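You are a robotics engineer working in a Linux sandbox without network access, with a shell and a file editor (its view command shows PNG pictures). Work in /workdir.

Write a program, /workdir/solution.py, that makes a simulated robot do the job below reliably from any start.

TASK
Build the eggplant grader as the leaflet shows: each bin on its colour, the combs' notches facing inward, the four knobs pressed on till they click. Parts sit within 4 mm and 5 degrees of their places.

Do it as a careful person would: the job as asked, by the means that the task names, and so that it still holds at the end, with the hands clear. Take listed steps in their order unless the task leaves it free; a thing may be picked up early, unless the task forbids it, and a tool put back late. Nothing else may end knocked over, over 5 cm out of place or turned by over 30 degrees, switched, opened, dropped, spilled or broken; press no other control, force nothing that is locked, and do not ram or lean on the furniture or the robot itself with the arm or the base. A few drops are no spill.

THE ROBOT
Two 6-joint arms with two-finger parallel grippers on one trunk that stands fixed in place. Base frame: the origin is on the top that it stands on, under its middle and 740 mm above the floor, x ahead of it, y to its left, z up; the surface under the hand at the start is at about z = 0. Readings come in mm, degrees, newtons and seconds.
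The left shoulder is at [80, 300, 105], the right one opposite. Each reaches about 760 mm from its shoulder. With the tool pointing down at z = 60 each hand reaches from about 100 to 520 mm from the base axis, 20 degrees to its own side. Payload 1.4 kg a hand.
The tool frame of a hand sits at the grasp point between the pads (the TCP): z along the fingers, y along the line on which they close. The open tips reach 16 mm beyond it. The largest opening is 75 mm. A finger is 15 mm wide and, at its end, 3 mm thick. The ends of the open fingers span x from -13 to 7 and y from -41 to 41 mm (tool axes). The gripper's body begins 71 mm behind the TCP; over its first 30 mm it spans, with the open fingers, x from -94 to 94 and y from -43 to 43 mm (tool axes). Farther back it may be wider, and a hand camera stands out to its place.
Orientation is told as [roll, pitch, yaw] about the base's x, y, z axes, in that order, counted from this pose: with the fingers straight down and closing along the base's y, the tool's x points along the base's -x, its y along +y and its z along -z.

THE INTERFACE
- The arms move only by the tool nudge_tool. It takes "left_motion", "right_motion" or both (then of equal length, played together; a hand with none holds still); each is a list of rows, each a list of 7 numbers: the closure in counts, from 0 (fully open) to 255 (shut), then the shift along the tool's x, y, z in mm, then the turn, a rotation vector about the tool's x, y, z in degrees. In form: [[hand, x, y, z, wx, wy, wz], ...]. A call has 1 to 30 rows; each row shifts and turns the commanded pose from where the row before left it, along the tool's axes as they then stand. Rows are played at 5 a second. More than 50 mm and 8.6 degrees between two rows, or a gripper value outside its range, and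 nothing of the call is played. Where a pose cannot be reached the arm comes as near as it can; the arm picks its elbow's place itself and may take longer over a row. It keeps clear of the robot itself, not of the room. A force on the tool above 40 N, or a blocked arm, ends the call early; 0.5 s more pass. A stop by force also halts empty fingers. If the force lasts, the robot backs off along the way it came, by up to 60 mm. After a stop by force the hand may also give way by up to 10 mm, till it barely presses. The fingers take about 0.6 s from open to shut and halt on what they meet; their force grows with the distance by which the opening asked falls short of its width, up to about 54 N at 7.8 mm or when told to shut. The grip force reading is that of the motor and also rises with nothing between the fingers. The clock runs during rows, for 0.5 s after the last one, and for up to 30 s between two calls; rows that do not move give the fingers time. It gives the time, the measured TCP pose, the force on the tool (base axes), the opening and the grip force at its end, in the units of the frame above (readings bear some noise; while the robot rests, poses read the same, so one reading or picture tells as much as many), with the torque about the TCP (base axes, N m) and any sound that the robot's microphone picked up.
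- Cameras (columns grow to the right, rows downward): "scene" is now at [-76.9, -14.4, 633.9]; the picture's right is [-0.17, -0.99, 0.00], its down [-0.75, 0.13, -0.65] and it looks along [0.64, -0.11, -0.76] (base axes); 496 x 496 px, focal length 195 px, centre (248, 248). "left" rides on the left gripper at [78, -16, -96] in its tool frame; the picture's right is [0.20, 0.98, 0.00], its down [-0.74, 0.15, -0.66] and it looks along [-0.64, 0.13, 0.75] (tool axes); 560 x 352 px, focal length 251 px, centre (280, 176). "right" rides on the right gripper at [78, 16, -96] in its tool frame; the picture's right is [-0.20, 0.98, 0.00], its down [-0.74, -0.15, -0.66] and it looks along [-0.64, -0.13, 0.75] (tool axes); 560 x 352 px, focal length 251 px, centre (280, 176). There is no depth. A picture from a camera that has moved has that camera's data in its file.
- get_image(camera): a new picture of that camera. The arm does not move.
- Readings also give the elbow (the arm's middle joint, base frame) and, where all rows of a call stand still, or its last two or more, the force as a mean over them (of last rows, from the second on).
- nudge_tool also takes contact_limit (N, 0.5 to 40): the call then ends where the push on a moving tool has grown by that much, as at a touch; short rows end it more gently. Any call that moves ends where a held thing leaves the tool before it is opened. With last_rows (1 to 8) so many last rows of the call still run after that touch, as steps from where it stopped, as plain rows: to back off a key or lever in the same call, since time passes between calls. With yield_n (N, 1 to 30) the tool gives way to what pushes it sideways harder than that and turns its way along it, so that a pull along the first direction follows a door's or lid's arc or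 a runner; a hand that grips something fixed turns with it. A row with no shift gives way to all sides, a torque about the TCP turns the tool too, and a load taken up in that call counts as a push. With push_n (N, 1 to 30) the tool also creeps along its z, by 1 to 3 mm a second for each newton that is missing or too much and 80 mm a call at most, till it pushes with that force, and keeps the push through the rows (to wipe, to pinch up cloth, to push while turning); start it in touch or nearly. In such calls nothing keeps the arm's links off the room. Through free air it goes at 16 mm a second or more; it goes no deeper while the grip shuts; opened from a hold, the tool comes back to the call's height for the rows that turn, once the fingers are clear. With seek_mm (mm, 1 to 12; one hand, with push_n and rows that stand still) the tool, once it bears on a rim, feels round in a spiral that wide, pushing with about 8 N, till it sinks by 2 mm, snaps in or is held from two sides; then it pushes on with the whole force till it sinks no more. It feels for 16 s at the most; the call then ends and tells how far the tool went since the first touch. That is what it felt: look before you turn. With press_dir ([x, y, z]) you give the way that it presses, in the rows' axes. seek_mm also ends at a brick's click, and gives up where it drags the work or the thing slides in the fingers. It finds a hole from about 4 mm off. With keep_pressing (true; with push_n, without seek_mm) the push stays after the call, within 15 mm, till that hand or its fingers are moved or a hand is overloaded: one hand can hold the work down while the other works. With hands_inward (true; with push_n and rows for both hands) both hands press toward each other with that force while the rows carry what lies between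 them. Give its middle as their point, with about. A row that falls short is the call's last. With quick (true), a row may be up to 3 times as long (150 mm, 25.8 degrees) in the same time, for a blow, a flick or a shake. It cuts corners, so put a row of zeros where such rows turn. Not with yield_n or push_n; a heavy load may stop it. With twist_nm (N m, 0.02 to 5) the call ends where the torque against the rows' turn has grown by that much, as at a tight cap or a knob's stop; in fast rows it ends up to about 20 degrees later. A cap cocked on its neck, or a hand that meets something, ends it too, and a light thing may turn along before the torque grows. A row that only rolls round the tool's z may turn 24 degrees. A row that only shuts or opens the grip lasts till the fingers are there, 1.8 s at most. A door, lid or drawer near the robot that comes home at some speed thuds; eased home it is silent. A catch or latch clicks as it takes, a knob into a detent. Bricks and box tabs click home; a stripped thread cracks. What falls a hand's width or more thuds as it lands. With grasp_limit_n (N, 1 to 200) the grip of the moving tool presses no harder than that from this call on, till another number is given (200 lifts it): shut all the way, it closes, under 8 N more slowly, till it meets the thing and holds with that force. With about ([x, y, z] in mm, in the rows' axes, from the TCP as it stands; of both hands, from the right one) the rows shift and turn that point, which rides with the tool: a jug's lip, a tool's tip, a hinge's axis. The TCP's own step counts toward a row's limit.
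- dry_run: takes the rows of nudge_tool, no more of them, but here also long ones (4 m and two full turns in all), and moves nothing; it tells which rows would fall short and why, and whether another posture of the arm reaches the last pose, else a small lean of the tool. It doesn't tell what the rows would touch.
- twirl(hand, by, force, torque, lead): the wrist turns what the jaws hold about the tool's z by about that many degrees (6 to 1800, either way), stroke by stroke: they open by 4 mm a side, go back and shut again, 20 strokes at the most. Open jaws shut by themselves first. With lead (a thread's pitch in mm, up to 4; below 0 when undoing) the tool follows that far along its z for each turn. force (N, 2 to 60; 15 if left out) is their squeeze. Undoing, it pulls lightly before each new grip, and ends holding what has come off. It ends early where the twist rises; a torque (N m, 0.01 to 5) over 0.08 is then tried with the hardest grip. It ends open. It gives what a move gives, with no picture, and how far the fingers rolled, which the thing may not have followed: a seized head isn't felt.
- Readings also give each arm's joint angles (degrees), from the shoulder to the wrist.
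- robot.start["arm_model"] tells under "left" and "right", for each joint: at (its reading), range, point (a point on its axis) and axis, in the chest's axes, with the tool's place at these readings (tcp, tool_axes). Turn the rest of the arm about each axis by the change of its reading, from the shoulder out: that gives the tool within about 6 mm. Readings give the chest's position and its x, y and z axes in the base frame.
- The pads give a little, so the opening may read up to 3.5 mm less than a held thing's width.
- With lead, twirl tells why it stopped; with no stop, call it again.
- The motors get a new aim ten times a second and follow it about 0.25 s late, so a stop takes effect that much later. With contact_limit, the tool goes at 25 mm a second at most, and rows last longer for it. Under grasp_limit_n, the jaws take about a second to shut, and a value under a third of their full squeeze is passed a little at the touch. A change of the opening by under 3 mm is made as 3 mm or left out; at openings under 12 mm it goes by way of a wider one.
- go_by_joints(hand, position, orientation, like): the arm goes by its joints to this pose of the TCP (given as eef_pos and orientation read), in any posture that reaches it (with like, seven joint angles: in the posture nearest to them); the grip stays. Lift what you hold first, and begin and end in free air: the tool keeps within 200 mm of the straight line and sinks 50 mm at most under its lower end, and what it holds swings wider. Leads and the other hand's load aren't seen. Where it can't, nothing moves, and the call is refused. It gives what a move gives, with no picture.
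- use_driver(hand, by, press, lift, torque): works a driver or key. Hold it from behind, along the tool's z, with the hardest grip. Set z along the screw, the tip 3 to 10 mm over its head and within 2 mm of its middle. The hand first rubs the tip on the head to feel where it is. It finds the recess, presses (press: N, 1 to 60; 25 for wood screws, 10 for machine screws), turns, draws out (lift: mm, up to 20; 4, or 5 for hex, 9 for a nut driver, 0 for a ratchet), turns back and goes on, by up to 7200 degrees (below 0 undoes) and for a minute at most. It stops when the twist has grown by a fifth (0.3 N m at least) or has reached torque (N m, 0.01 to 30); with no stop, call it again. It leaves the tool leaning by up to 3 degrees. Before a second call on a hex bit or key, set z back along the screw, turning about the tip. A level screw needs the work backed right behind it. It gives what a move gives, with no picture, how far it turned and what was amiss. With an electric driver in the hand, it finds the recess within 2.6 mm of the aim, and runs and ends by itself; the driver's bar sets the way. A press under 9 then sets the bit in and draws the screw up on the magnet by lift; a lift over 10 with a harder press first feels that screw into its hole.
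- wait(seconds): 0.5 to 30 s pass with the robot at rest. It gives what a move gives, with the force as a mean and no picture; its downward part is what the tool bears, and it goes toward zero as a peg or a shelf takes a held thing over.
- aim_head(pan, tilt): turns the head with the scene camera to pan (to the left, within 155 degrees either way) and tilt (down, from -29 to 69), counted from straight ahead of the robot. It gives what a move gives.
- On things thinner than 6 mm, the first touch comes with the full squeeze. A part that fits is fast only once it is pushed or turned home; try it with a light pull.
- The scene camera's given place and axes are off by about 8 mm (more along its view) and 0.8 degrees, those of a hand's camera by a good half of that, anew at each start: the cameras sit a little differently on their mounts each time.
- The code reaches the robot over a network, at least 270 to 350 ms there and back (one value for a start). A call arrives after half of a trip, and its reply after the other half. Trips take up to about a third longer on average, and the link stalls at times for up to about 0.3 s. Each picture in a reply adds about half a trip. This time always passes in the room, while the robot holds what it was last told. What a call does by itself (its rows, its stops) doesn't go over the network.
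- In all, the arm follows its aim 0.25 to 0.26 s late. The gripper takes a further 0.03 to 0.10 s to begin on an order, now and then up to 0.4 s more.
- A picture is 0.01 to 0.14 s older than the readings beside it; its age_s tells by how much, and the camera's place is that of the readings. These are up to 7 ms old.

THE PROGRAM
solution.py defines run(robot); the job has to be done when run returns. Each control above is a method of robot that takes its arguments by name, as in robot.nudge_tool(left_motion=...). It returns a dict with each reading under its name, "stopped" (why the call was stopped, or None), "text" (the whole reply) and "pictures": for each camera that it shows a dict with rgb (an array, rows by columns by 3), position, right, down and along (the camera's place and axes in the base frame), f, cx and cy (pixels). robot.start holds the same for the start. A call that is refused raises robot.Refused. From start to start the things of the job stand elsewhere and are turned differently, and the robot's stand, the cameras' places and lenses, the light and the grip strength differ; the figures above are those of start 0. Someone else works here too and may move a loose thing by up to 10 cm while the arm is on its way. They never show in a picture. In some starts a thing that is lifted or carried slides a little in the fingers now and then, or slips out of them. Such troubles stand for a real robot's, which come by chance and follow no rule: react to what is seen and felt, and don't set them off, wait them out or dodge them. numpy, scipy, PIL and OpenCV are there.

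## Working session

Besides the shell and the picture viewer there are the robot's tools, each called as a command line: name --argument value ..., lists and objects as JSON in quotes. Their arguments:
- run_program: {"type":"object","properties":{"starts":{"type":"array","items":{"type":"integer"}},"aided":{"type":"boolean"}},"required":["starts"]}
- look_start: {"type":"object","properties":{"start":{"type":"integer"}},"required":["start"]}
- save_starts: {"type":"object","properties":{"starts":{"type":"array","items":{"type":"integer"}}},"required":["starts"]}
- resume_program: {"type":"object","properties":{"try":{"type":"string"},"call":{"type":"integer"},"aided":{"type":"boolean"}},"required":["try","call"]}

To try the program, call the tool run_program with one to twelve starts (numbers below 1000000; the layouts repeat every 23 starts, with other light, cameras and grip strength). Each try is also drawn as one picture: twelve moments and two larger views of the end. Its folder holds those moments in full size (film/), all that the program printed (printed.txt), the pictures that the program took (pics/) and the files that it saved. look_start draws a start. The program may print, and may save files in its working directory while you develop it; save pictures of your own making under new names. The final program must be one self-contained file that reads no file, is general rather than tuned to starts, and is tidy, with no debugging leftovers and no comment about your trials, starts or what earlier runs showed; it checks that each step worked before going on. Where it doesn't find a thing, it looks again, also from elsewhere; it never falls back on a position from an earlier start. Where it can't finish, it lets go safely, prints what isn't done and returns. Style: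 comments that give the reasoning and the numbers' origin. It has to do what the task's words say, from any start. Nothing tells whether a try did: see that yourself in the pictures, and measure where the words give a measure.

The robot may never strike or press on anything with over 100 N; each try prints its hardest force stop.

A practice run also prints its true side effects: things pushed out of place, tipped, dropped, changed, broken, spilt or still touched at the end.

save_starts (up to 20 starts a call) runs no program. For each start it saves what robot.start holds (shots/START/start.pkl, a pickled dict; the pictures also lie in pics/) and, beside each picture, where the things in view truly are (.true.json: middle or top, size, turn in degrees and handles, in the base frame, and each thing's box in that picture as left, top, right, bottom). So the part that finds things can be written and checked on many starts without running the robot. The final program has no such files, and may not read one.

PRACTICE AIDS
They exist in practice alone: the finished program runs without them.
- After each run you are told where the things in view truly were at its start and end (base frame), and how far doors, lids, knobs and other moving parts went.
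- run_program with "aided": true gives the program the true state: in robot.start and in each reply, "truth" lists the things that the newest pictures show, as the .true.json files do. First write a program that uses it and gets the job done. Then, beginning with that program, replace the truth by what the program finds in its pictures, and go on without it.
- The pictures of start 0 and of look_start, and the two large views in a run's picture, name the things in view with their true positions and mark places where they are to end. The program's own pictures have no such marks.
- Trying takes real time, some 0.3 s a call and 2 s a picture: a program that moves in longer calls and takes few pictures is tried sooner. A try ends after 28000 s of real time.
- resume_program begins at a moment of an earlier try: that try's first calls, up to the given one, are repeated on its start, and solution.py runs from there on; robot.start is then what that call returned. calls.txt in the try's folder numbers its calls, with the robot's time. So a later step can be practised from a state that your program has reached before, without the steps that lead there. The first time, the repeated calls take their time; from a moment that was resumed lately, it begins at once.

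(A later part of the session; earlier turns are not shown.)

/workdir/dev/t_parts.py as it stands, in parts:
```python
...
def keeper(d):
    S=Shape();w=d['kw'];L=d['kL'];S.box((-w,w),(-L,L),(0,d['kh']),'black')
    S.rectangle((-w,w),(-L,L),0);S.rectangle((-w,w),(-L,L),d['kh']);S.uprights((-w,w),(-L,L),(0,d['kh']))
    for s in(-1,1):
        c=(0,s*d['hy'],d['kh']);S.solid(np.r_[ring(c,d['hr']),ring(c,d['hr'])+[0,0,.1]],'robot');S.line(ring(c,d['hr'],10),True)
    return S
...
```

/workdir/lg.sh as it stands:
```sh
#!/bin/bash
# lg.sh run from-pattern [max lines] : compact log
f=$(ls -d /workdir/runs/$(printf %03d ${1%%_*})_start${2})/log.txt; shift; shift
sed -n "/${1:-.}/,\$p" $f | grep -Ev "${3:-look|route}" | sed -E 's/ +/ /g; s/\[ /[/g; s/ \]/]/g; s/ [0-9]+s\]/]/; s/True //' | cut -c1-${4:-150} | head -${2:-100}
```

```bash
cd /workdir && ./lg.sh 22 0 . 150 "look|route| go "
```

```text
[342 p0] INSTALL rod [545.8 236.2 17.7] -> [355.1 -115.8 97.5]
[342 p0] move left cost 0.9 direct lean 30 grasp [0. 0. 0.] lean 26
[352 p2] held width 8.8 [-0.9 -0.8 0.1 0.1 -0.2 0.]
[354 p3] TRUE [-349. 214. 49.] z[43.0, 55.0] tilt 90 | est-true [-0.3 3.4 0.5] z 43.4 55.6
[356 p4] TRUE [0. 18. 140.] z[122.0, 157.0] tilt 95 | est-true [-0.7 0.1 0.5] z 123.3 157.7
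[358 p5] TRUE [0. 18. 139.] z[122.0, 157.0] tilt 95 | est-true [-0.6 1.6 0.6] z 123.8 155.5
[360 p6] TRUE [4. 19. 120.] z[106.0, 135.0] tilt 93 | est-true [0.3 0.5 1.1] z 107.6 134.6
[361 p7] TRUE [4. 19. 120.] z[106.0, 135.0] tilt 93 | est-true [0.3 0.5 1.1] z 107.5 134.6
[364 p8] TRUE [5. 18. 115.] z[101.0, 129.0] tilt 93 | est-true [-0.4 2.2 0.8] z 103.5 128.0
[364 p8] hover 0 aim [0. 4.5 14.4] is [0.3 4.5 13.6 0.3 5.1 22.8]
[366 p9] TRUE [6. 19. 110.] z[97.0, 123.0] tilt 93 | est-true [-0.9 1.9 0.3] z 98.0 122.6
[366 p9] ENDS IN 1 [-0.3 4.9 8.1 -0.6 5.5 17.3]
[369 p10] TRUE [-1. 19. 102.] z[86.0, 117.0] tilt 94 | est-true [0.5 1.4 -0.6] z 85.3 117.4
[369 p10] ENDS IN 2 [0.2 -0.6 3. -0.3 -0.5 4.6]
[374 p11] TRUE [0. 19. 97.] z[79.0, 116.0] tilt 95 | est-true [0.2 1.2 0.9] z 82.8 113.1
[375 p12] TRUE [0. 19. 97.] z[79.0, 116.0] tilt 95 | est-true [0.6 0.8 1.5] z 82.3 114.6
[376 p12] SITS rod [-1.1 0.5 0.1 2.1 0.6 1.6]
[376 p12] INSTALL rod [607.9 232.9 17.7] -> [395.7 -115.7 97.3]
[376 p12] move left cost 1.0 direct lean 36 grasp [0. 0. 0.] lean 27
[380 p13] TRUE [0. 19. 97.] z[79.0, 116.0] tilt 95 | est-true [0.5 0.8 1.4] z 82.3 114.5
[382 p14] TRUE [0. 19. 97.] z[79.0, 116.0] tilt 95 | est-true [0.5 0.9 1.4] z 82.3 114.5
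[387 p14] held width 8.8 [-0.1 0.4 -1.2 0. -0.3 0.1]
[389 p15] TRUE [-345. 273. 49.] z[43.0, 55.0] tilt 90 | est-true [-0.7 5. 0.8] z 43.5 56.1
[391 p16] TRUE [1. 57. 130.] z[107.0, 153.0] tilt 97 | est-true [-1.8 -0.1 1.7] z 111.9 151.4
[393 p17] TRUE [1. 57. 130.] z[106.0, 153.0] tilt 97 | est-true [0.1 1.3 1.4] z 112.6 150.1
[395 p18] TRUE [6. 60. 119.] z[101.0, 137.0] tilt 95 | est-true [-0.5 -0.5 1.7] z 106.3 135.1
[396 p19] TRUE [5. 60. 119.] z[101.0, 137.0] tilt 95 | est-true [0.3 -0.5 1.7] z 105.9 135.5
[398 p20] TRUE [6. 60. 114.] z[97.0, 130.0] tilt 94 | est-true [-0.9 1.5 1.3] z 102.5 128.1
[398 p20] hover 0 aim [0. 4.5 14.4] is [-0.2 4.3 13.9 -0.3 4.8 21.8]
[400 p21] TRUE [8. 62. 106.] z[91.0, 122.0] tilt 94 | est-true [-0.4 0.7 1.6] z 94.8 120.3
[400 p21] ENDS IN 1 [-1.1 6.8 6.1 -1. 7.4 14.1]
[403 p22] TRUE [-2. 60. 99.] z[81.0, 117.0] tilt 95 | est-true [0.4 0.5 1.8] z 87.1 114.5
[403 p22] ENDS IN 2 [-0.1 -2.7 0.3 0.1 -2.3 6.4]
[409 p23] TRUE [2. 62. 97.] z[78.0, 117.0] tilt 95 | est-true [0.3 0.1 1.4] z 84.3 112.5
[410 p24] TRUE [2. 62. 97.] z[78.0, 117.0] tilt 95 | est-true [0.3 -0.3 2.1] z 83.6 114.5
[411 p24] SITS rod [-0.8 1.2 0.3 -0.9 1.5 2.9]
[411 p24] INSTALL keeper bar [282. 249.7 0.4] -> [332.2 21.6 117.1]
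[411 p24] move left cost 2.8 direct lean 23 grasp [0. -15. 10.] lean 22
[415 p25] TRUE [2. 62. 97.] z[78.0, 117.0] tilt 95 | est-true [0.3 -0.3 2.1] z 83.6 114.5
[417 p26] TRUE [2. 62. 97.] z[78.0, 117.0] tilt 95 | est-true [0.3 -0.3 2.1] z 83.6 114.5
[422 p26] held width 15.0 [-0.5 -0.8 0.8 -0.1 0. 0.1]
[424 p27] TRUE [-366. -46. 37.] z[30.0, 45.0] tilt 0 | est-true [-1.7 2.2 1.] z 29.7 46.3
[426 p28] TRUE [-137. -1. 165.] z[157.0, 173.0] tilt 1 | est-true [-0.8 3.7 0.2] z 157.4 173.0
[428 p29] TRUE [-137. -1. 165.] z[157.0, 173.0] tilt 1 | est-true [-0.8 1.7 0.3] z 156.8 173.8
[430 p30] TRUE [-137. 0. 158.] z[146.0, 170.0] tilt 3 | est-true [-0.3 1. 0.5] z 146.0 171.1
[431 p31] TRUE [-137. 0. 158.] z[146.0, 170.0] tilt 3 | est-true [-0.3 0.8 0.6] z 146.2 171.0
[438 p32] TRUE [-139. -2. 154.] z[142.0, 166.0] tilt 3 | est-true [-1.1 1.1 0.3] z 142.0 166.6
[440 p33] TRUE [-139. -2. 153.] z[141.0, 164.0] tilt 3 | est-true [-0.8 1.1 -0.3] z 140.4 165.0
[440 p33] hover 0 aim [0. 0. 25.] is [-0.4 0.2 23.8 -0. -0.1 33.]
[442 p34] TRUE [-138. -2. 146.] z[134.0, 157.0] tilt 3 | est-true [-1.3 0.9 -0.8] z 132.0 158.4
[442 p34] ENDS IN 1 [-0. -0.1 15.4 0.2 -0.4 26.3]
[448 p35] TRUE [-138. -2. 145.] z[135.0, 156.0] tilt 2 | est-true [-1.7 0.8 -0.3] z 132.7 156.7
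[448 p35] hover 1 aim [0. 0. 25.] is [-0.8 -0.2 16. -0. -0.4 24.7]
[450 p36] TRUE [-137. -1. 144.] z[133.0, 155.0] tilt 2 | est-true [-1.4 0.8 -0.9] z 130.4 155.8
[450 p36] ENDS IN 1 [0.5 0.9 13.7 1.3 0.6 23.8]
[462 p37] TRUE [-137. -1. 144.] z[134.0, 154.0] tilt 2 | est-true [-2.3 0.4 -0.3] z 131.9 155.6
[462 p37] hover 1 aim [-0.2 0. 25.] is [-0.1 0.4 15.1 -0.1 0.2 23.6]
[464 p38] TRUE [-137. -1. 138.] z[129.0, 147.0] tilt 1 | est-true [-2. 0.6 -0.4] z 127.8 147.3
[464 p38] ENDS IN 2 [-0. 0.4 10.8 -0.5 0.3 15.5]
[469 p39] TRUE [-137. -1. 124.] z[117.0, 131.0] tilt 0 | est-true [-1.7 1.3 -0.4] z 114.8 132.5
[470 p40] TRUE [-137. -1. 124.] z[117.0, 131.0] tilt 0 | est-true [-1.5 1. 0.4] z 116.5 132.2
[471 p40] SITS keeper bar [-0. 0.7 -0.1 -0.8 0.7 0.1]
[471 p40] INSTALL keeper bar [219. 318.9 0.] -> [336.7 -256.4 92.6]
[471 p40] move left cost 6.9 via [131.8 54.9] lean 8 grasp [0. -30. 10.] lean 8
[475 p41] TRUE [-137. -1. 124.] z[117.0, 131.0] tilt 0 | est-true [-1.4 1. 0.4] z 116.8 132.0
[477 p42] TRUE [-137. -1. 124.] z[117.0, 131.0] tilt 0 | est-true [-1.4 1. 0.4] z 116.8 132.0
[482 p42] held width 15.2 [0.1 1.5 0.9 -0.1 0.1 0.1]
[484 p43] TRUE [-433. -110. 57.] z[50.0, 64.0] tilt 0 | est-true [-2.7 2.9 -0.3] z 48.5 64.9
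[486 p44] TRUE [-172. -203. 25.] z[18.0, 33.0] tilt 1 | est-true [-1.4 0.9 0.1] z 17.3 32.9
[488 p45] TRUE [-177. -201. 11.] z[2.0, 20.0] tilt 1 | est-true [-1.4 0.2 0.3] z 2.1 20.4
[489 p45] hover 0 aim [0. 0. 2.] is [-1. -1.1 2.2]
[491 p46] TRUE [-173. -201. 7.] z[0.0, 15.0] tilt 0 | est-true [-1.8 0.2 0.6] z 0.0 15.1
[491 p46] ENDS IN 1 [0.7 -0.1 1.4]
[497 p47] TRUE [-173. -202. 7.] z[0.0, 14.0] tilt 0 | est-true [-2.1 0.5 1.5] z -0.7 17.7
[498 p47] move right cost 1.5 direct lean 16 grasp [0. 0. 8.5] lean 15
[502 p48] TRUE [-173. -202. 7.] z[0.0, 14.0] tilt 0 | est-true [-2.7 0.8 0.5] z -0.0 15.1
[504 p49] TRUE [-173. -202. 7.] z[0.0, 14.0] tilt 0 | est-true [-2.6 0.7 0.7] z 0.0 15.3
[507 p49] held width 15.2 [-0.3 -1.1 -0.1 0.3 -0.2 -0.2]
[509 p50] TRUE [-172. -202. 35.] z[27.0, 43.0] tilt 0 | est-true [-1.3 -0.3 1.2] z 29.1 43.2
[511 p51] TRUE [140. 2. 139.] z[131.0, 147.0] tilt 1 | est-true [0.2 -1.1 0.6] z 131.8 147.4
[514 p52] TRUE [140. 3. 139.] z[131.0, 147.0] tilt 1 | est-true [0.4 -1.5 0.7] z 131.8 147.6
[516 p53] TRUE [141. 1. 135.] z[123.0, 147.0] tilt 3 | est-true [-0.2 -1. 1.1] z 123.8 148.4
[517 p54] TRUE [141. 1. 135.] z[123.0, 147.0] tilt 3 | est-true [-0.1 -0.8 1.] z 124.0 148.1
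[522 p55] TRUE [140. 0. 129.] z[117.0, 140.0] tilt 3 | est-true [0.1 -0.7 -0.] z 117.2 140.8
[522 p55] hover 0 aim [0. 0. 25.] is [0.1 0.2 24.9 1. 0. 33.7]
[524 p56] TRUE [140. 1. 122.] z[110.0, 134.0] tilt 3 | est-true [-0. -1.2 0.6] z 111.0 134.2
[524 p56] ENDS IN 1 [0.7 0.6 18.6 1.4 0.5 27.2]
[527 p57] TRUE [139. 0. 120.] z[108.0, 132.0] tilt 3 | est-true [0.4 -0.6 0.7] z 108.8 132.7
[527 p57] hover 1 aim [0. 0. 25.] is [0.8 0.2 16.5 0.4 0. 25.6]
[529 p58] TRUE [139. 1. 113.] z[102.0, 124.0] tilt 2 | est-true [0.2 -1. 0.4] z 102.5 124.2
[529 p58] ENDS IN 2 [0.1 0.7 10.2 0.4 0.6 17.1]
[534 p59] TRUE [139. 0. 99.] z[92.0, 106.0] tilt 0 | est-true [0.7 0.4 0.7] z 92.2 107.2
[535 p60] TRUE [139. 0. 99.] z[92.0, 106.0] tilt 0 | est-true [0.6 -0.3 0.5] z 92.2 106.9
[536 p60] SITS keeper bar [-0.5 -0.2 0. 0.2 -0.2 -0.1]
[536 p60] INSTALL knob [487.5 -321.2 0.] -> [431.3 -253.9 106.1]
[536 p60] move right cost 1.6 direct lean 15 grasp [0. 0. 10.5] lean 15
[540 p61] TRUE [139. 0. 99.] z[92.0, 106.0] tilt 0 | est-true [0.5 -0.6 0.6] z 92.5 106.7
[542 p62] TRUE [139. 0. 99.] z[92.0, 106.0] tilt 0 | est-true [0.6 -0.6 0.6] z 92.6 106.6
[546 p62] held width 17.8 [-0.5 -0.1 -0.3 0.3 -0. -0.1]
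[548 p63] TRUE [206. 150. 38.] z[28.0, 47.0] tilt 0 | est-true [1.9 -1.1 0.4] z 29.3 47.6
[550 p64] TRUE [137. 94. 143.] z[134.0, 153.0] tilt 0 | est-true [0.5 -1.9 1.6] z 135.6 153.7
[553 p65] TRUE [137. 94. 143.] z[134.0, 153.0] tilt 0 | est-true [0.2 -0.8 1.4] z 135.4 153.5
[555 p66] TRUE [136. 94. 130.] z[121.0, 139.0] tilt 0 | est-true [0.9 -1.6 1.] z 121.9 140.1
[556 p67] TRUE [136. 94. 130.] z[121.0, 139.0] tilt 0 | est-true [0.9 -1.4 0.7] z 121.6 139.8
[564 p68] TRUE [138. 94. 127.] z[117.0, 136.0] tilt 1 | est-true [1.2 -0.5 0.4] z 118.4 136.4
[564 p68] hover 0 aim [0. 0. 11.2] is [0. 0.4 11.3]
[566 p69] TRUE [138. 95. 119.] z[110.0, 129.0] tilt 1 | est-true [1.5 -1.4 0.4] z 110.3 128.5
[566 p69] ENDS IN 1 [-0.3 0.1 3.3]
[572 p70] TRUE [138. 95. 117.] z[108.0, 126.0] tilt 0 | est-true [1. -2.6 1.6] z 109.6 127.7
[573 p71] TRUE [138. 95. 117.] z[108.0, 126.0] tilt 0 | est-true [1.2 -1.6 0.4] z 108.4 126.4
[574 p71] SITS knob [-0.2 0.1 0.4]
[574 p71] INSTALL knob [237.9 -568.7 -0.1] -> [237.6 20.2 132.]
[574 p71] move right cost 2.0 direct lean 30 grasp [0. 0. 10.5] lean 30
[580 p72] TRUE [138. 95. 117.] z[108.0, 126.0] tilt 0 | est-true [1.2 -1.3 -0.3] z 107.7 125.8
[582 p73] TRUE [138. 95. 117.] z[108.0, 126.0] tilt 0 | est-true [1.2 -1.3 -0.3] z 107.7 125.8
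[585 p73] held width 17.8 [-0. -0.6 0.5 -0. -0.1 -0.3]
[587 p74] TRUE [450. -100. 39.] z[30.0, 49.0] tilt 0 | est-true [-0. -2.3 0.4] z 30.3 48.5
[590 p75] TRUE [-134. -94. 167.] z[157.0, 177.0] tilt 5 | est-true [-1. 0.2 0.5] z 158.4 176.7
[592 p76] TRUE [-134. -95. 167.] z[157.0, 177.0] tilt 5 | est-true [-1.3 0. 2.] z 159.0 179.0
[594 p77] TRUE [-135. -94. 157.] z[148.0, 166.0] tilt 1 | est-true [-1.1 -0.4 1.6] z 149.6 167.7
[595 p78] TRUE [-135. -94. 157.] z[148.0, 166.0] tilt 1 | est-true [-1.2 -0.1 1.6] z 149.4 167.8
[600 p79] TRUE [-137. -94. 149.] z[140.0, 159.0] tilt 0 | est-true [-1.4 -0.8 1.2] z 141.2 159.2
[602 p80] TRUE [-137. -95. 151.] z[141.0, 160.0] tilt 0 | est-true [-1.5 0.2 0.4] z 142.4 160.5
[602 p80] hover 0 aim [0. 0. 11.2] is [0.1 0.4 10.8]
[604 p81] TRUE [-137. -95. 143.] z[134.0, 153.0] tilt 0 | est-true [-1.8 -0.3 0.6] z 134.5 152.8
[604 p81] ENDS IN 1 [-0.5 -0.2 3.]
[609 p82] TRUE [-138. -95. 142.] z[133.0, 151.0] tilt 0 | est-true [-1.1 -0. 0.8] z 133.7 151.9
[610 p83] TRUE [-138. -95. 142.] z[133.0, 151.0] tilt 0 | est-true [-1.2 0.5 0.4] z 133.3 151.4
[611 p83] SITS knob [-0. 0.7 1.]
[611 p83] INSTALL knob [484.6 -133. -0.1] -> [242.2 -257.2 106.7]
[611 p83] move right cost 2.4 direct lean 22 grasp [0. 0. 10.5] lean 23
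[616 p84] TRUE [-138. -95. 142.] z[133.0, 151.0] tilt 0 | est-true [-1.1 0.6 -0.] z 132.9 151.0
[618 p85] TRUE [-138. -95. 142.] z[133.0, 151.0] tilt 0 | est-true [-1.1 0.7 -0.1] z 132.9 151.0
[623 p85] held width 17.8 [0.5 0.3 -1.3 -0.1 0. 0.2]
[625 p86] TRUE [17. 152. 41.] z[32.0, 50.0] tilt 0 | est-true [2.1 -0.1 1.] z 33.0 51.1
[627 p87] TRUE [141. -94. 149.] z[140.0, 158.0] tilt 1 | est-true [-0.6 -2.5 1.3] z 141.2 159.3
[630 p88] TRUE [141. -94. 149.] z[139.0, 158.0] tilt 1 | est-true [-0.2 -1.8 0.4] z 140.3 158.4
[632 p89] TRUE [141. -94. 131.] z[122.0, 141.0] tilt 1 | est-true [-0.8 -1.5 0.7] z 122.6 140.7
[633 p90] TRUE [141. -94. 131.] z[122.0, 141.0] tilt 1 | est-true [-0.8 -1.4 0.7] z 122.6 140.7
[635 p91] TRUE [141. -93. 126.] z[117.0, 136.0] tilt 1 | est-true [-0.9 -2. 0.8] z 117.7 135.8
[635 p91] hover 0 aim [0. 0. 11.2] is [-0.1 -0.1 11.1]
[637 p92] TRUE [141. -94. 118.] z[108.0, 127.0] tilt 1 | est-true [-1.1 -1.3 -0.1] z 108.9 127.0
[637 p92] ENDS IN 1 [0.8 -0. 2.2]
[643 p93] TRUE [140. -93. 117.] z[108.0, 126.0] tilt 0 | est-true [-0.2 -2.3 0.8] z 108.7 126.9
[644 p94] TRUE [140. -93. 117.] z[108.0, 126.0] tilt 0 | est-true [-0.1 -1.8 0.3] z 108.2 126.4
[645 p94] SITS knob [0.2 -0.6 0.6]
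[645 p94] INSTALL knob [493.5 -244.3 -0.1] -> [426.7 23.9 131.6]
[645 p94] move right cost 4.3 direct lean 30 grasp [0. 0. 12.] lean 30
[651 p95] TRUE [140. -93. 117.] z[108.0, 126.0] tilt 0 | est-true [0. -1.4 -0.4] z 107.5 125.6
[653 p96] TRUE [140. -93. 117.] z[108.0, 126.0] tilt 0 | est-true [0. -1.4 -0.4] z 107.5 125.6
```

```bash
cd /workdir && tail -75 runs/022_start0/log.txt | grep -Ev "look|route" | sed -E 's/ +/ /g' | cut -c1-150 | tail -42
```

```text
[643 p93 547s] TRUE [140. -93. 117.] z[108.0, 126.0] tilt 0 | est-true [-0.2 -2.3 0.8] z 108.7 126.9
[644 p94 548s] TRUE [140. -93. 117.] z[108.0, 126.0] tilt 0 | est-true [-0.1 -1.8 0.3] z 108.2 126.4
[645 p94 549s] go right True err [ 0.4 0.3 -1.3 0. 0.2 0.1] F [-1.1 0.5 -1. ] w 26.8
[645 p94 549s] SITS knob True [ 0.2 -0.6 0.6]
[645 p94 549s] INSTALL knob [ 493.5 -244.3 -0.1] -> [426.7 23.9 131.6]
[645 p94 549s] move right cost 4.3 direct lean 30 grasp [ 0. 0. 12.] lean 30
[651 p95 560s] TRUE [140. -93. 117.] z[108.0, 126.0] tilt 0 | est-true [ 0. -1.4 -0.4] z 107.5 125.6
[652 p95 562s] go right True err [ 0.5 -0.1 1.8 -0.3 -0. 0.3] F [1.1 0.8 1.1] w 35.9
[653 p96 563s] TRUE [140. -93. 117.] z[108.0, 126.0] tilt 0 | est-true [ 0. -1.4 -0.4] z 107.5 125.6
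[654 p96 564s] go right True err [-1.4 1.1 -1.9 0.3 0.4 -0.1] F [-2. 0.7 0. ] w 35.9
[655 p96 565s] go right True err [ 0.2 0.5 0.8 -0.1 -0.1 -0. ] F [ 1. -0.1 0.8] w 35.9
[656 p96 566s] held width 17.8 [-0.4 0. 0.1 0. 0. -0. ]
[657 p96 570s] go right True err [ 1.3 -0.2 -3.3 -0. 0.6 -0.1] F [0. 0. 0.8] w 17.8
[662 p98 590s] TRUE [-137. 95. 169.] z[159.0, 178.0] tilt 0 | est-true [0.5 0.9 2.3] z 162.2 180.4
[665 p99 605s] TRUE [-137. 94. 168.] z[159.0, 177.0] tilt 0 | est-true [ 1.3 0.5 -0.5] z 158.4 176.6
[666 p99 607s] go right True err [-1. 0.3 -2.6 -0.2 0.2 0.1] F [ 0.7 0.7 -0.5] w 17.8
[667 p100 608s] TRUE [-140. 93. 156.] z[147.0, 165.0] tilt 1 | est-true [0.4 1.6 0.1] z 147.0 165.1
[668 p101 611s] TRUE [-140. 93. 156.] z[147.0, 165.0] tilt 1 | est-true [0.4 1.6 0.3] z 147.3 165.3
[669 p101 613s] go right True err [ 0.6 0. -2. -0.2 0.3 0.2] F [0.5 0.9 0.7] w 17.8
[670 p101 614s] go right True err [-0.5 -0.2 -1.6 -0.3 0.3 -0. ] F [-0.5 0.4 0.2] w 17.8
[671 p101 615s] go right True err [-0.4 -0.2 -1.5 -0.2 0.2 0. ] F [0. 0. 0.4] w 17.8
[672 p101 617s] go right True err [ 0.9 -0.2 2.3 0.5 -0.5 -0. ] F [2.9 3.9 2.1] w 17.8
[673 p101 618s] go right True err [-0.4 0.4 0.9 0.3 -0.2 0.1] F [ 0.1 -1. 0.4] w 17.8
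[674 p101 619s] go right True err [ 0.7 -0.5 -1.1 -0.2 0.2 -0.1] F [-0.2 -0.8 0.2] w 17.8
[675 p101 620s] go right True err [-0.3 0.3 0.3 -0. 0. 0. ] F [1.5 3.1 1.5] w 17.8
[676 p102 622s] TRUE [-140. 94. 152.] z[143.0, 162.0] tilt 1 | est-true [ 1.5 0.5 -0.4] z 142.5 160.6
[677 p102 624s] go right True err [-0.4 -0.4 -1.1 -0.1 0.3 0.1] F [-1.3 -0.3 -0.7] w 17.8
[678 p102 625s] go right True err [ 0.1 0.1 2. 0.1 -0.2 -0.2] F [-0.6 -0.9 -1.2] w 17.8
[679 p102 626s] go right True err [ 0.1 -0.6 -1.5 -0.2 -0. -0. ] F [0.4 0.6 1.2] w 17.8
[680 p102 627s] go right True err [-0.2 -0.1 -1.7 -0.2 -0. -0. ] F [ 0.3 -0.6 -0.3] w 17.8
[681 p103 629s] TRUE [-139. 93. 151.] z[142.0, 161.0] tilt 1 | est-true [ 1. 1.2 -0.4] z 141.5 159.6
[681 p103 629s] hover 0 aim [ 0. 0. 11.2] is [0.6 0.3 9.7]
[682 p103 632s] go right True err [-0.7 0. 2.1 -0.2 -0.2 0.1] F [1.4 1.1 0.1] w 17.8
[683 p104 633s] TRUE [-139. 93. 147.] z[137.0, 156.0] tilt 1 | est-true [ 0.8 1.2 -0.4] z 137.5 155.6
[683 p104 633s] ENDS IN 1 [0.5 0.3 5.7]
[684 p104 636s] go right True err [-0.2 0. 0.9 -0.2 -0.2 0.1] F [0.7 0.8 0.3] w 17.8
[685 p104 639s] go right True err [ 0.5 -0.8 0.6 -0.1 -0.1 0. ] F [0.4 0.5 2.2] w 17.8
[687 p104 641s] go right True err [-0.1 0.8 0.8 0.4 -0. 0.2] F [-1.1 -1.8 -0.9] w 26.8
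[688 p105 643s] TRUE [-139. 93. 142.] z[133.0, 151.0] tilt 0 | est-true [0.3 0.9 3.4] z 136.2 154.5
[689 p106 645s] TRUE [-139. 93. 142.] z[133.0, 151.0] tilt 0 | est-true [-0.1 1.1 1.8] z 134.7 152.9
[690 p106 646s] go right True err [-0.7 -0.3 -0.3 -0.1 0.2 -0.3] F [-0.5 -1.6 -0.9] w 26.8
[690 p106 646s] SITS knob True [-0.2 0.3 0.7]
```

View /workdir/runs/022_start0/film.png

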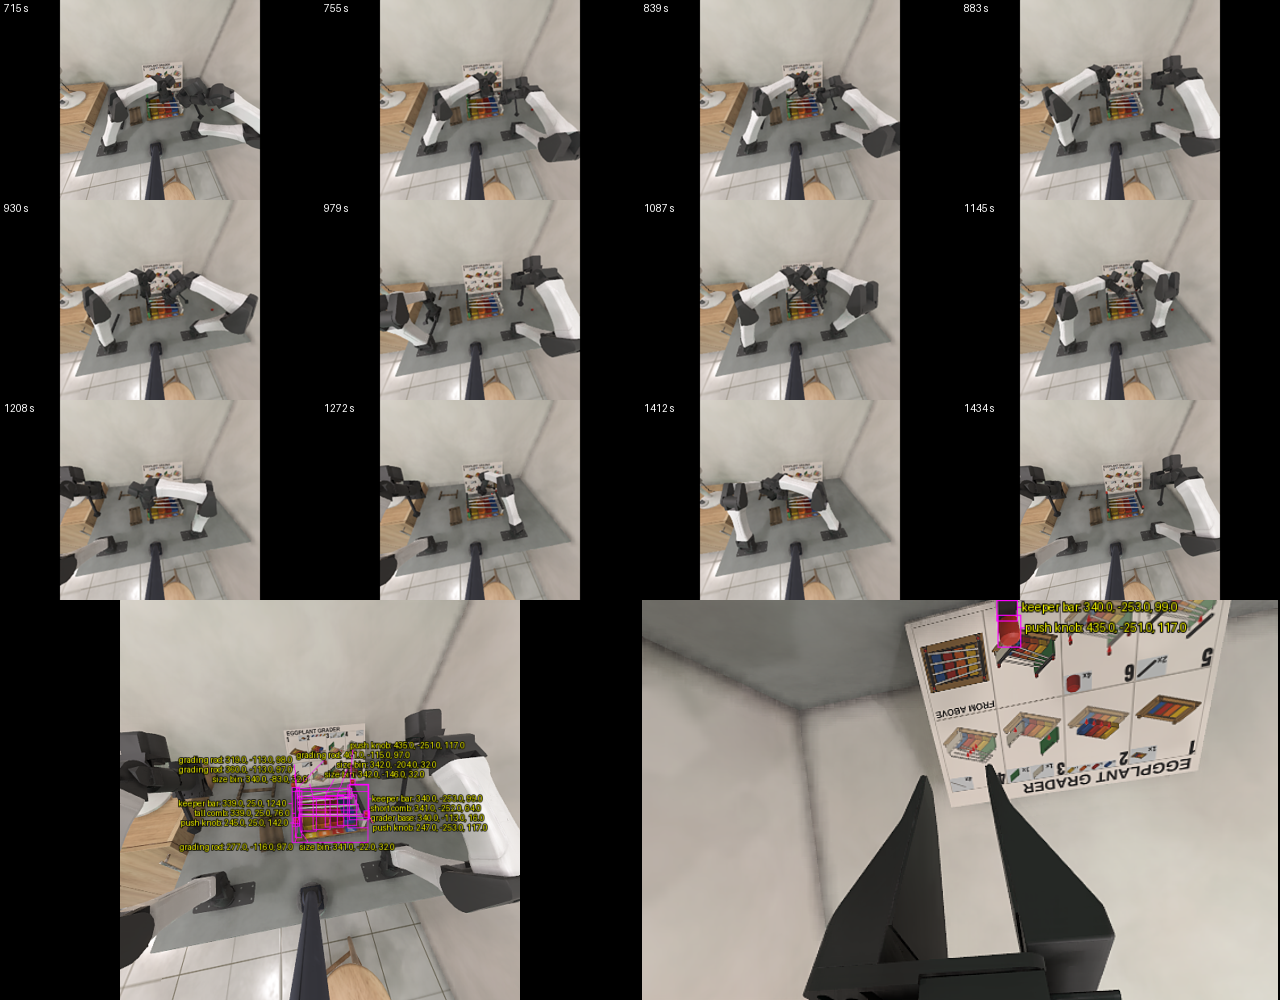

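```bash
cd /workdir; wc -l dev/p*.py; ls; ls dev
```

```text
   196 dev/p10_kin.py
   170 dev/p20_shapes.py
   247 dev/p25_parts.py
   333 dev/p30_vision.py
   156 dev/p40_belief.py
   230 dev/p50_arm.py
   276 dev/p60_world.py
   185 dev/p65_grips.py
   243 dev/p70_plan.py
   150 dev/p80_survey.py
   176 dev/p85_fitter.py
    93 dev/p90_job.py
  2455 total
__pycache__
build.sh
dev
lg.sh
mont.py
old
pics
runs
shots
showtruth.py
showtruth2.py
solution.py
start0
v
A3.pkl
debug.py
dims.py
draw.py
load.py
p10_kin.py
p20_shapes.py
p25_parts.py
p30_vision.py
p40_belief.py
p50_arm.py
p60_world.py
p65_grips.py
p70_plan.py
p80_survey.py
p85_fitter.py
p90_job.py
rec.txt
see.py
sim.py
t_base.py
t_base2.py
t_col.py
t_dith.py
t_err.py
t_err2.py
t_err3.py
t_err4.py
t_evo.py
t_find.py
t_fine.py
t_finger.py
t_grip.py
t_kin0.py
t_kin1.py
t_leaf.py
t_leaf2.py
t_parts.py
t_parts2.py
t_parts3.py
t_parts4.py
t_parts5.py
t_rack.py
t_rect.py
t_rib.py
t_room.py
t_show.py
t_sim.py
t_stiff.py
x_all.py
x_arm.py
x_base.py
x_cal.py
x_dither.py
x_fine.py
x_guard.py
x_land.py
x_survey.py
```

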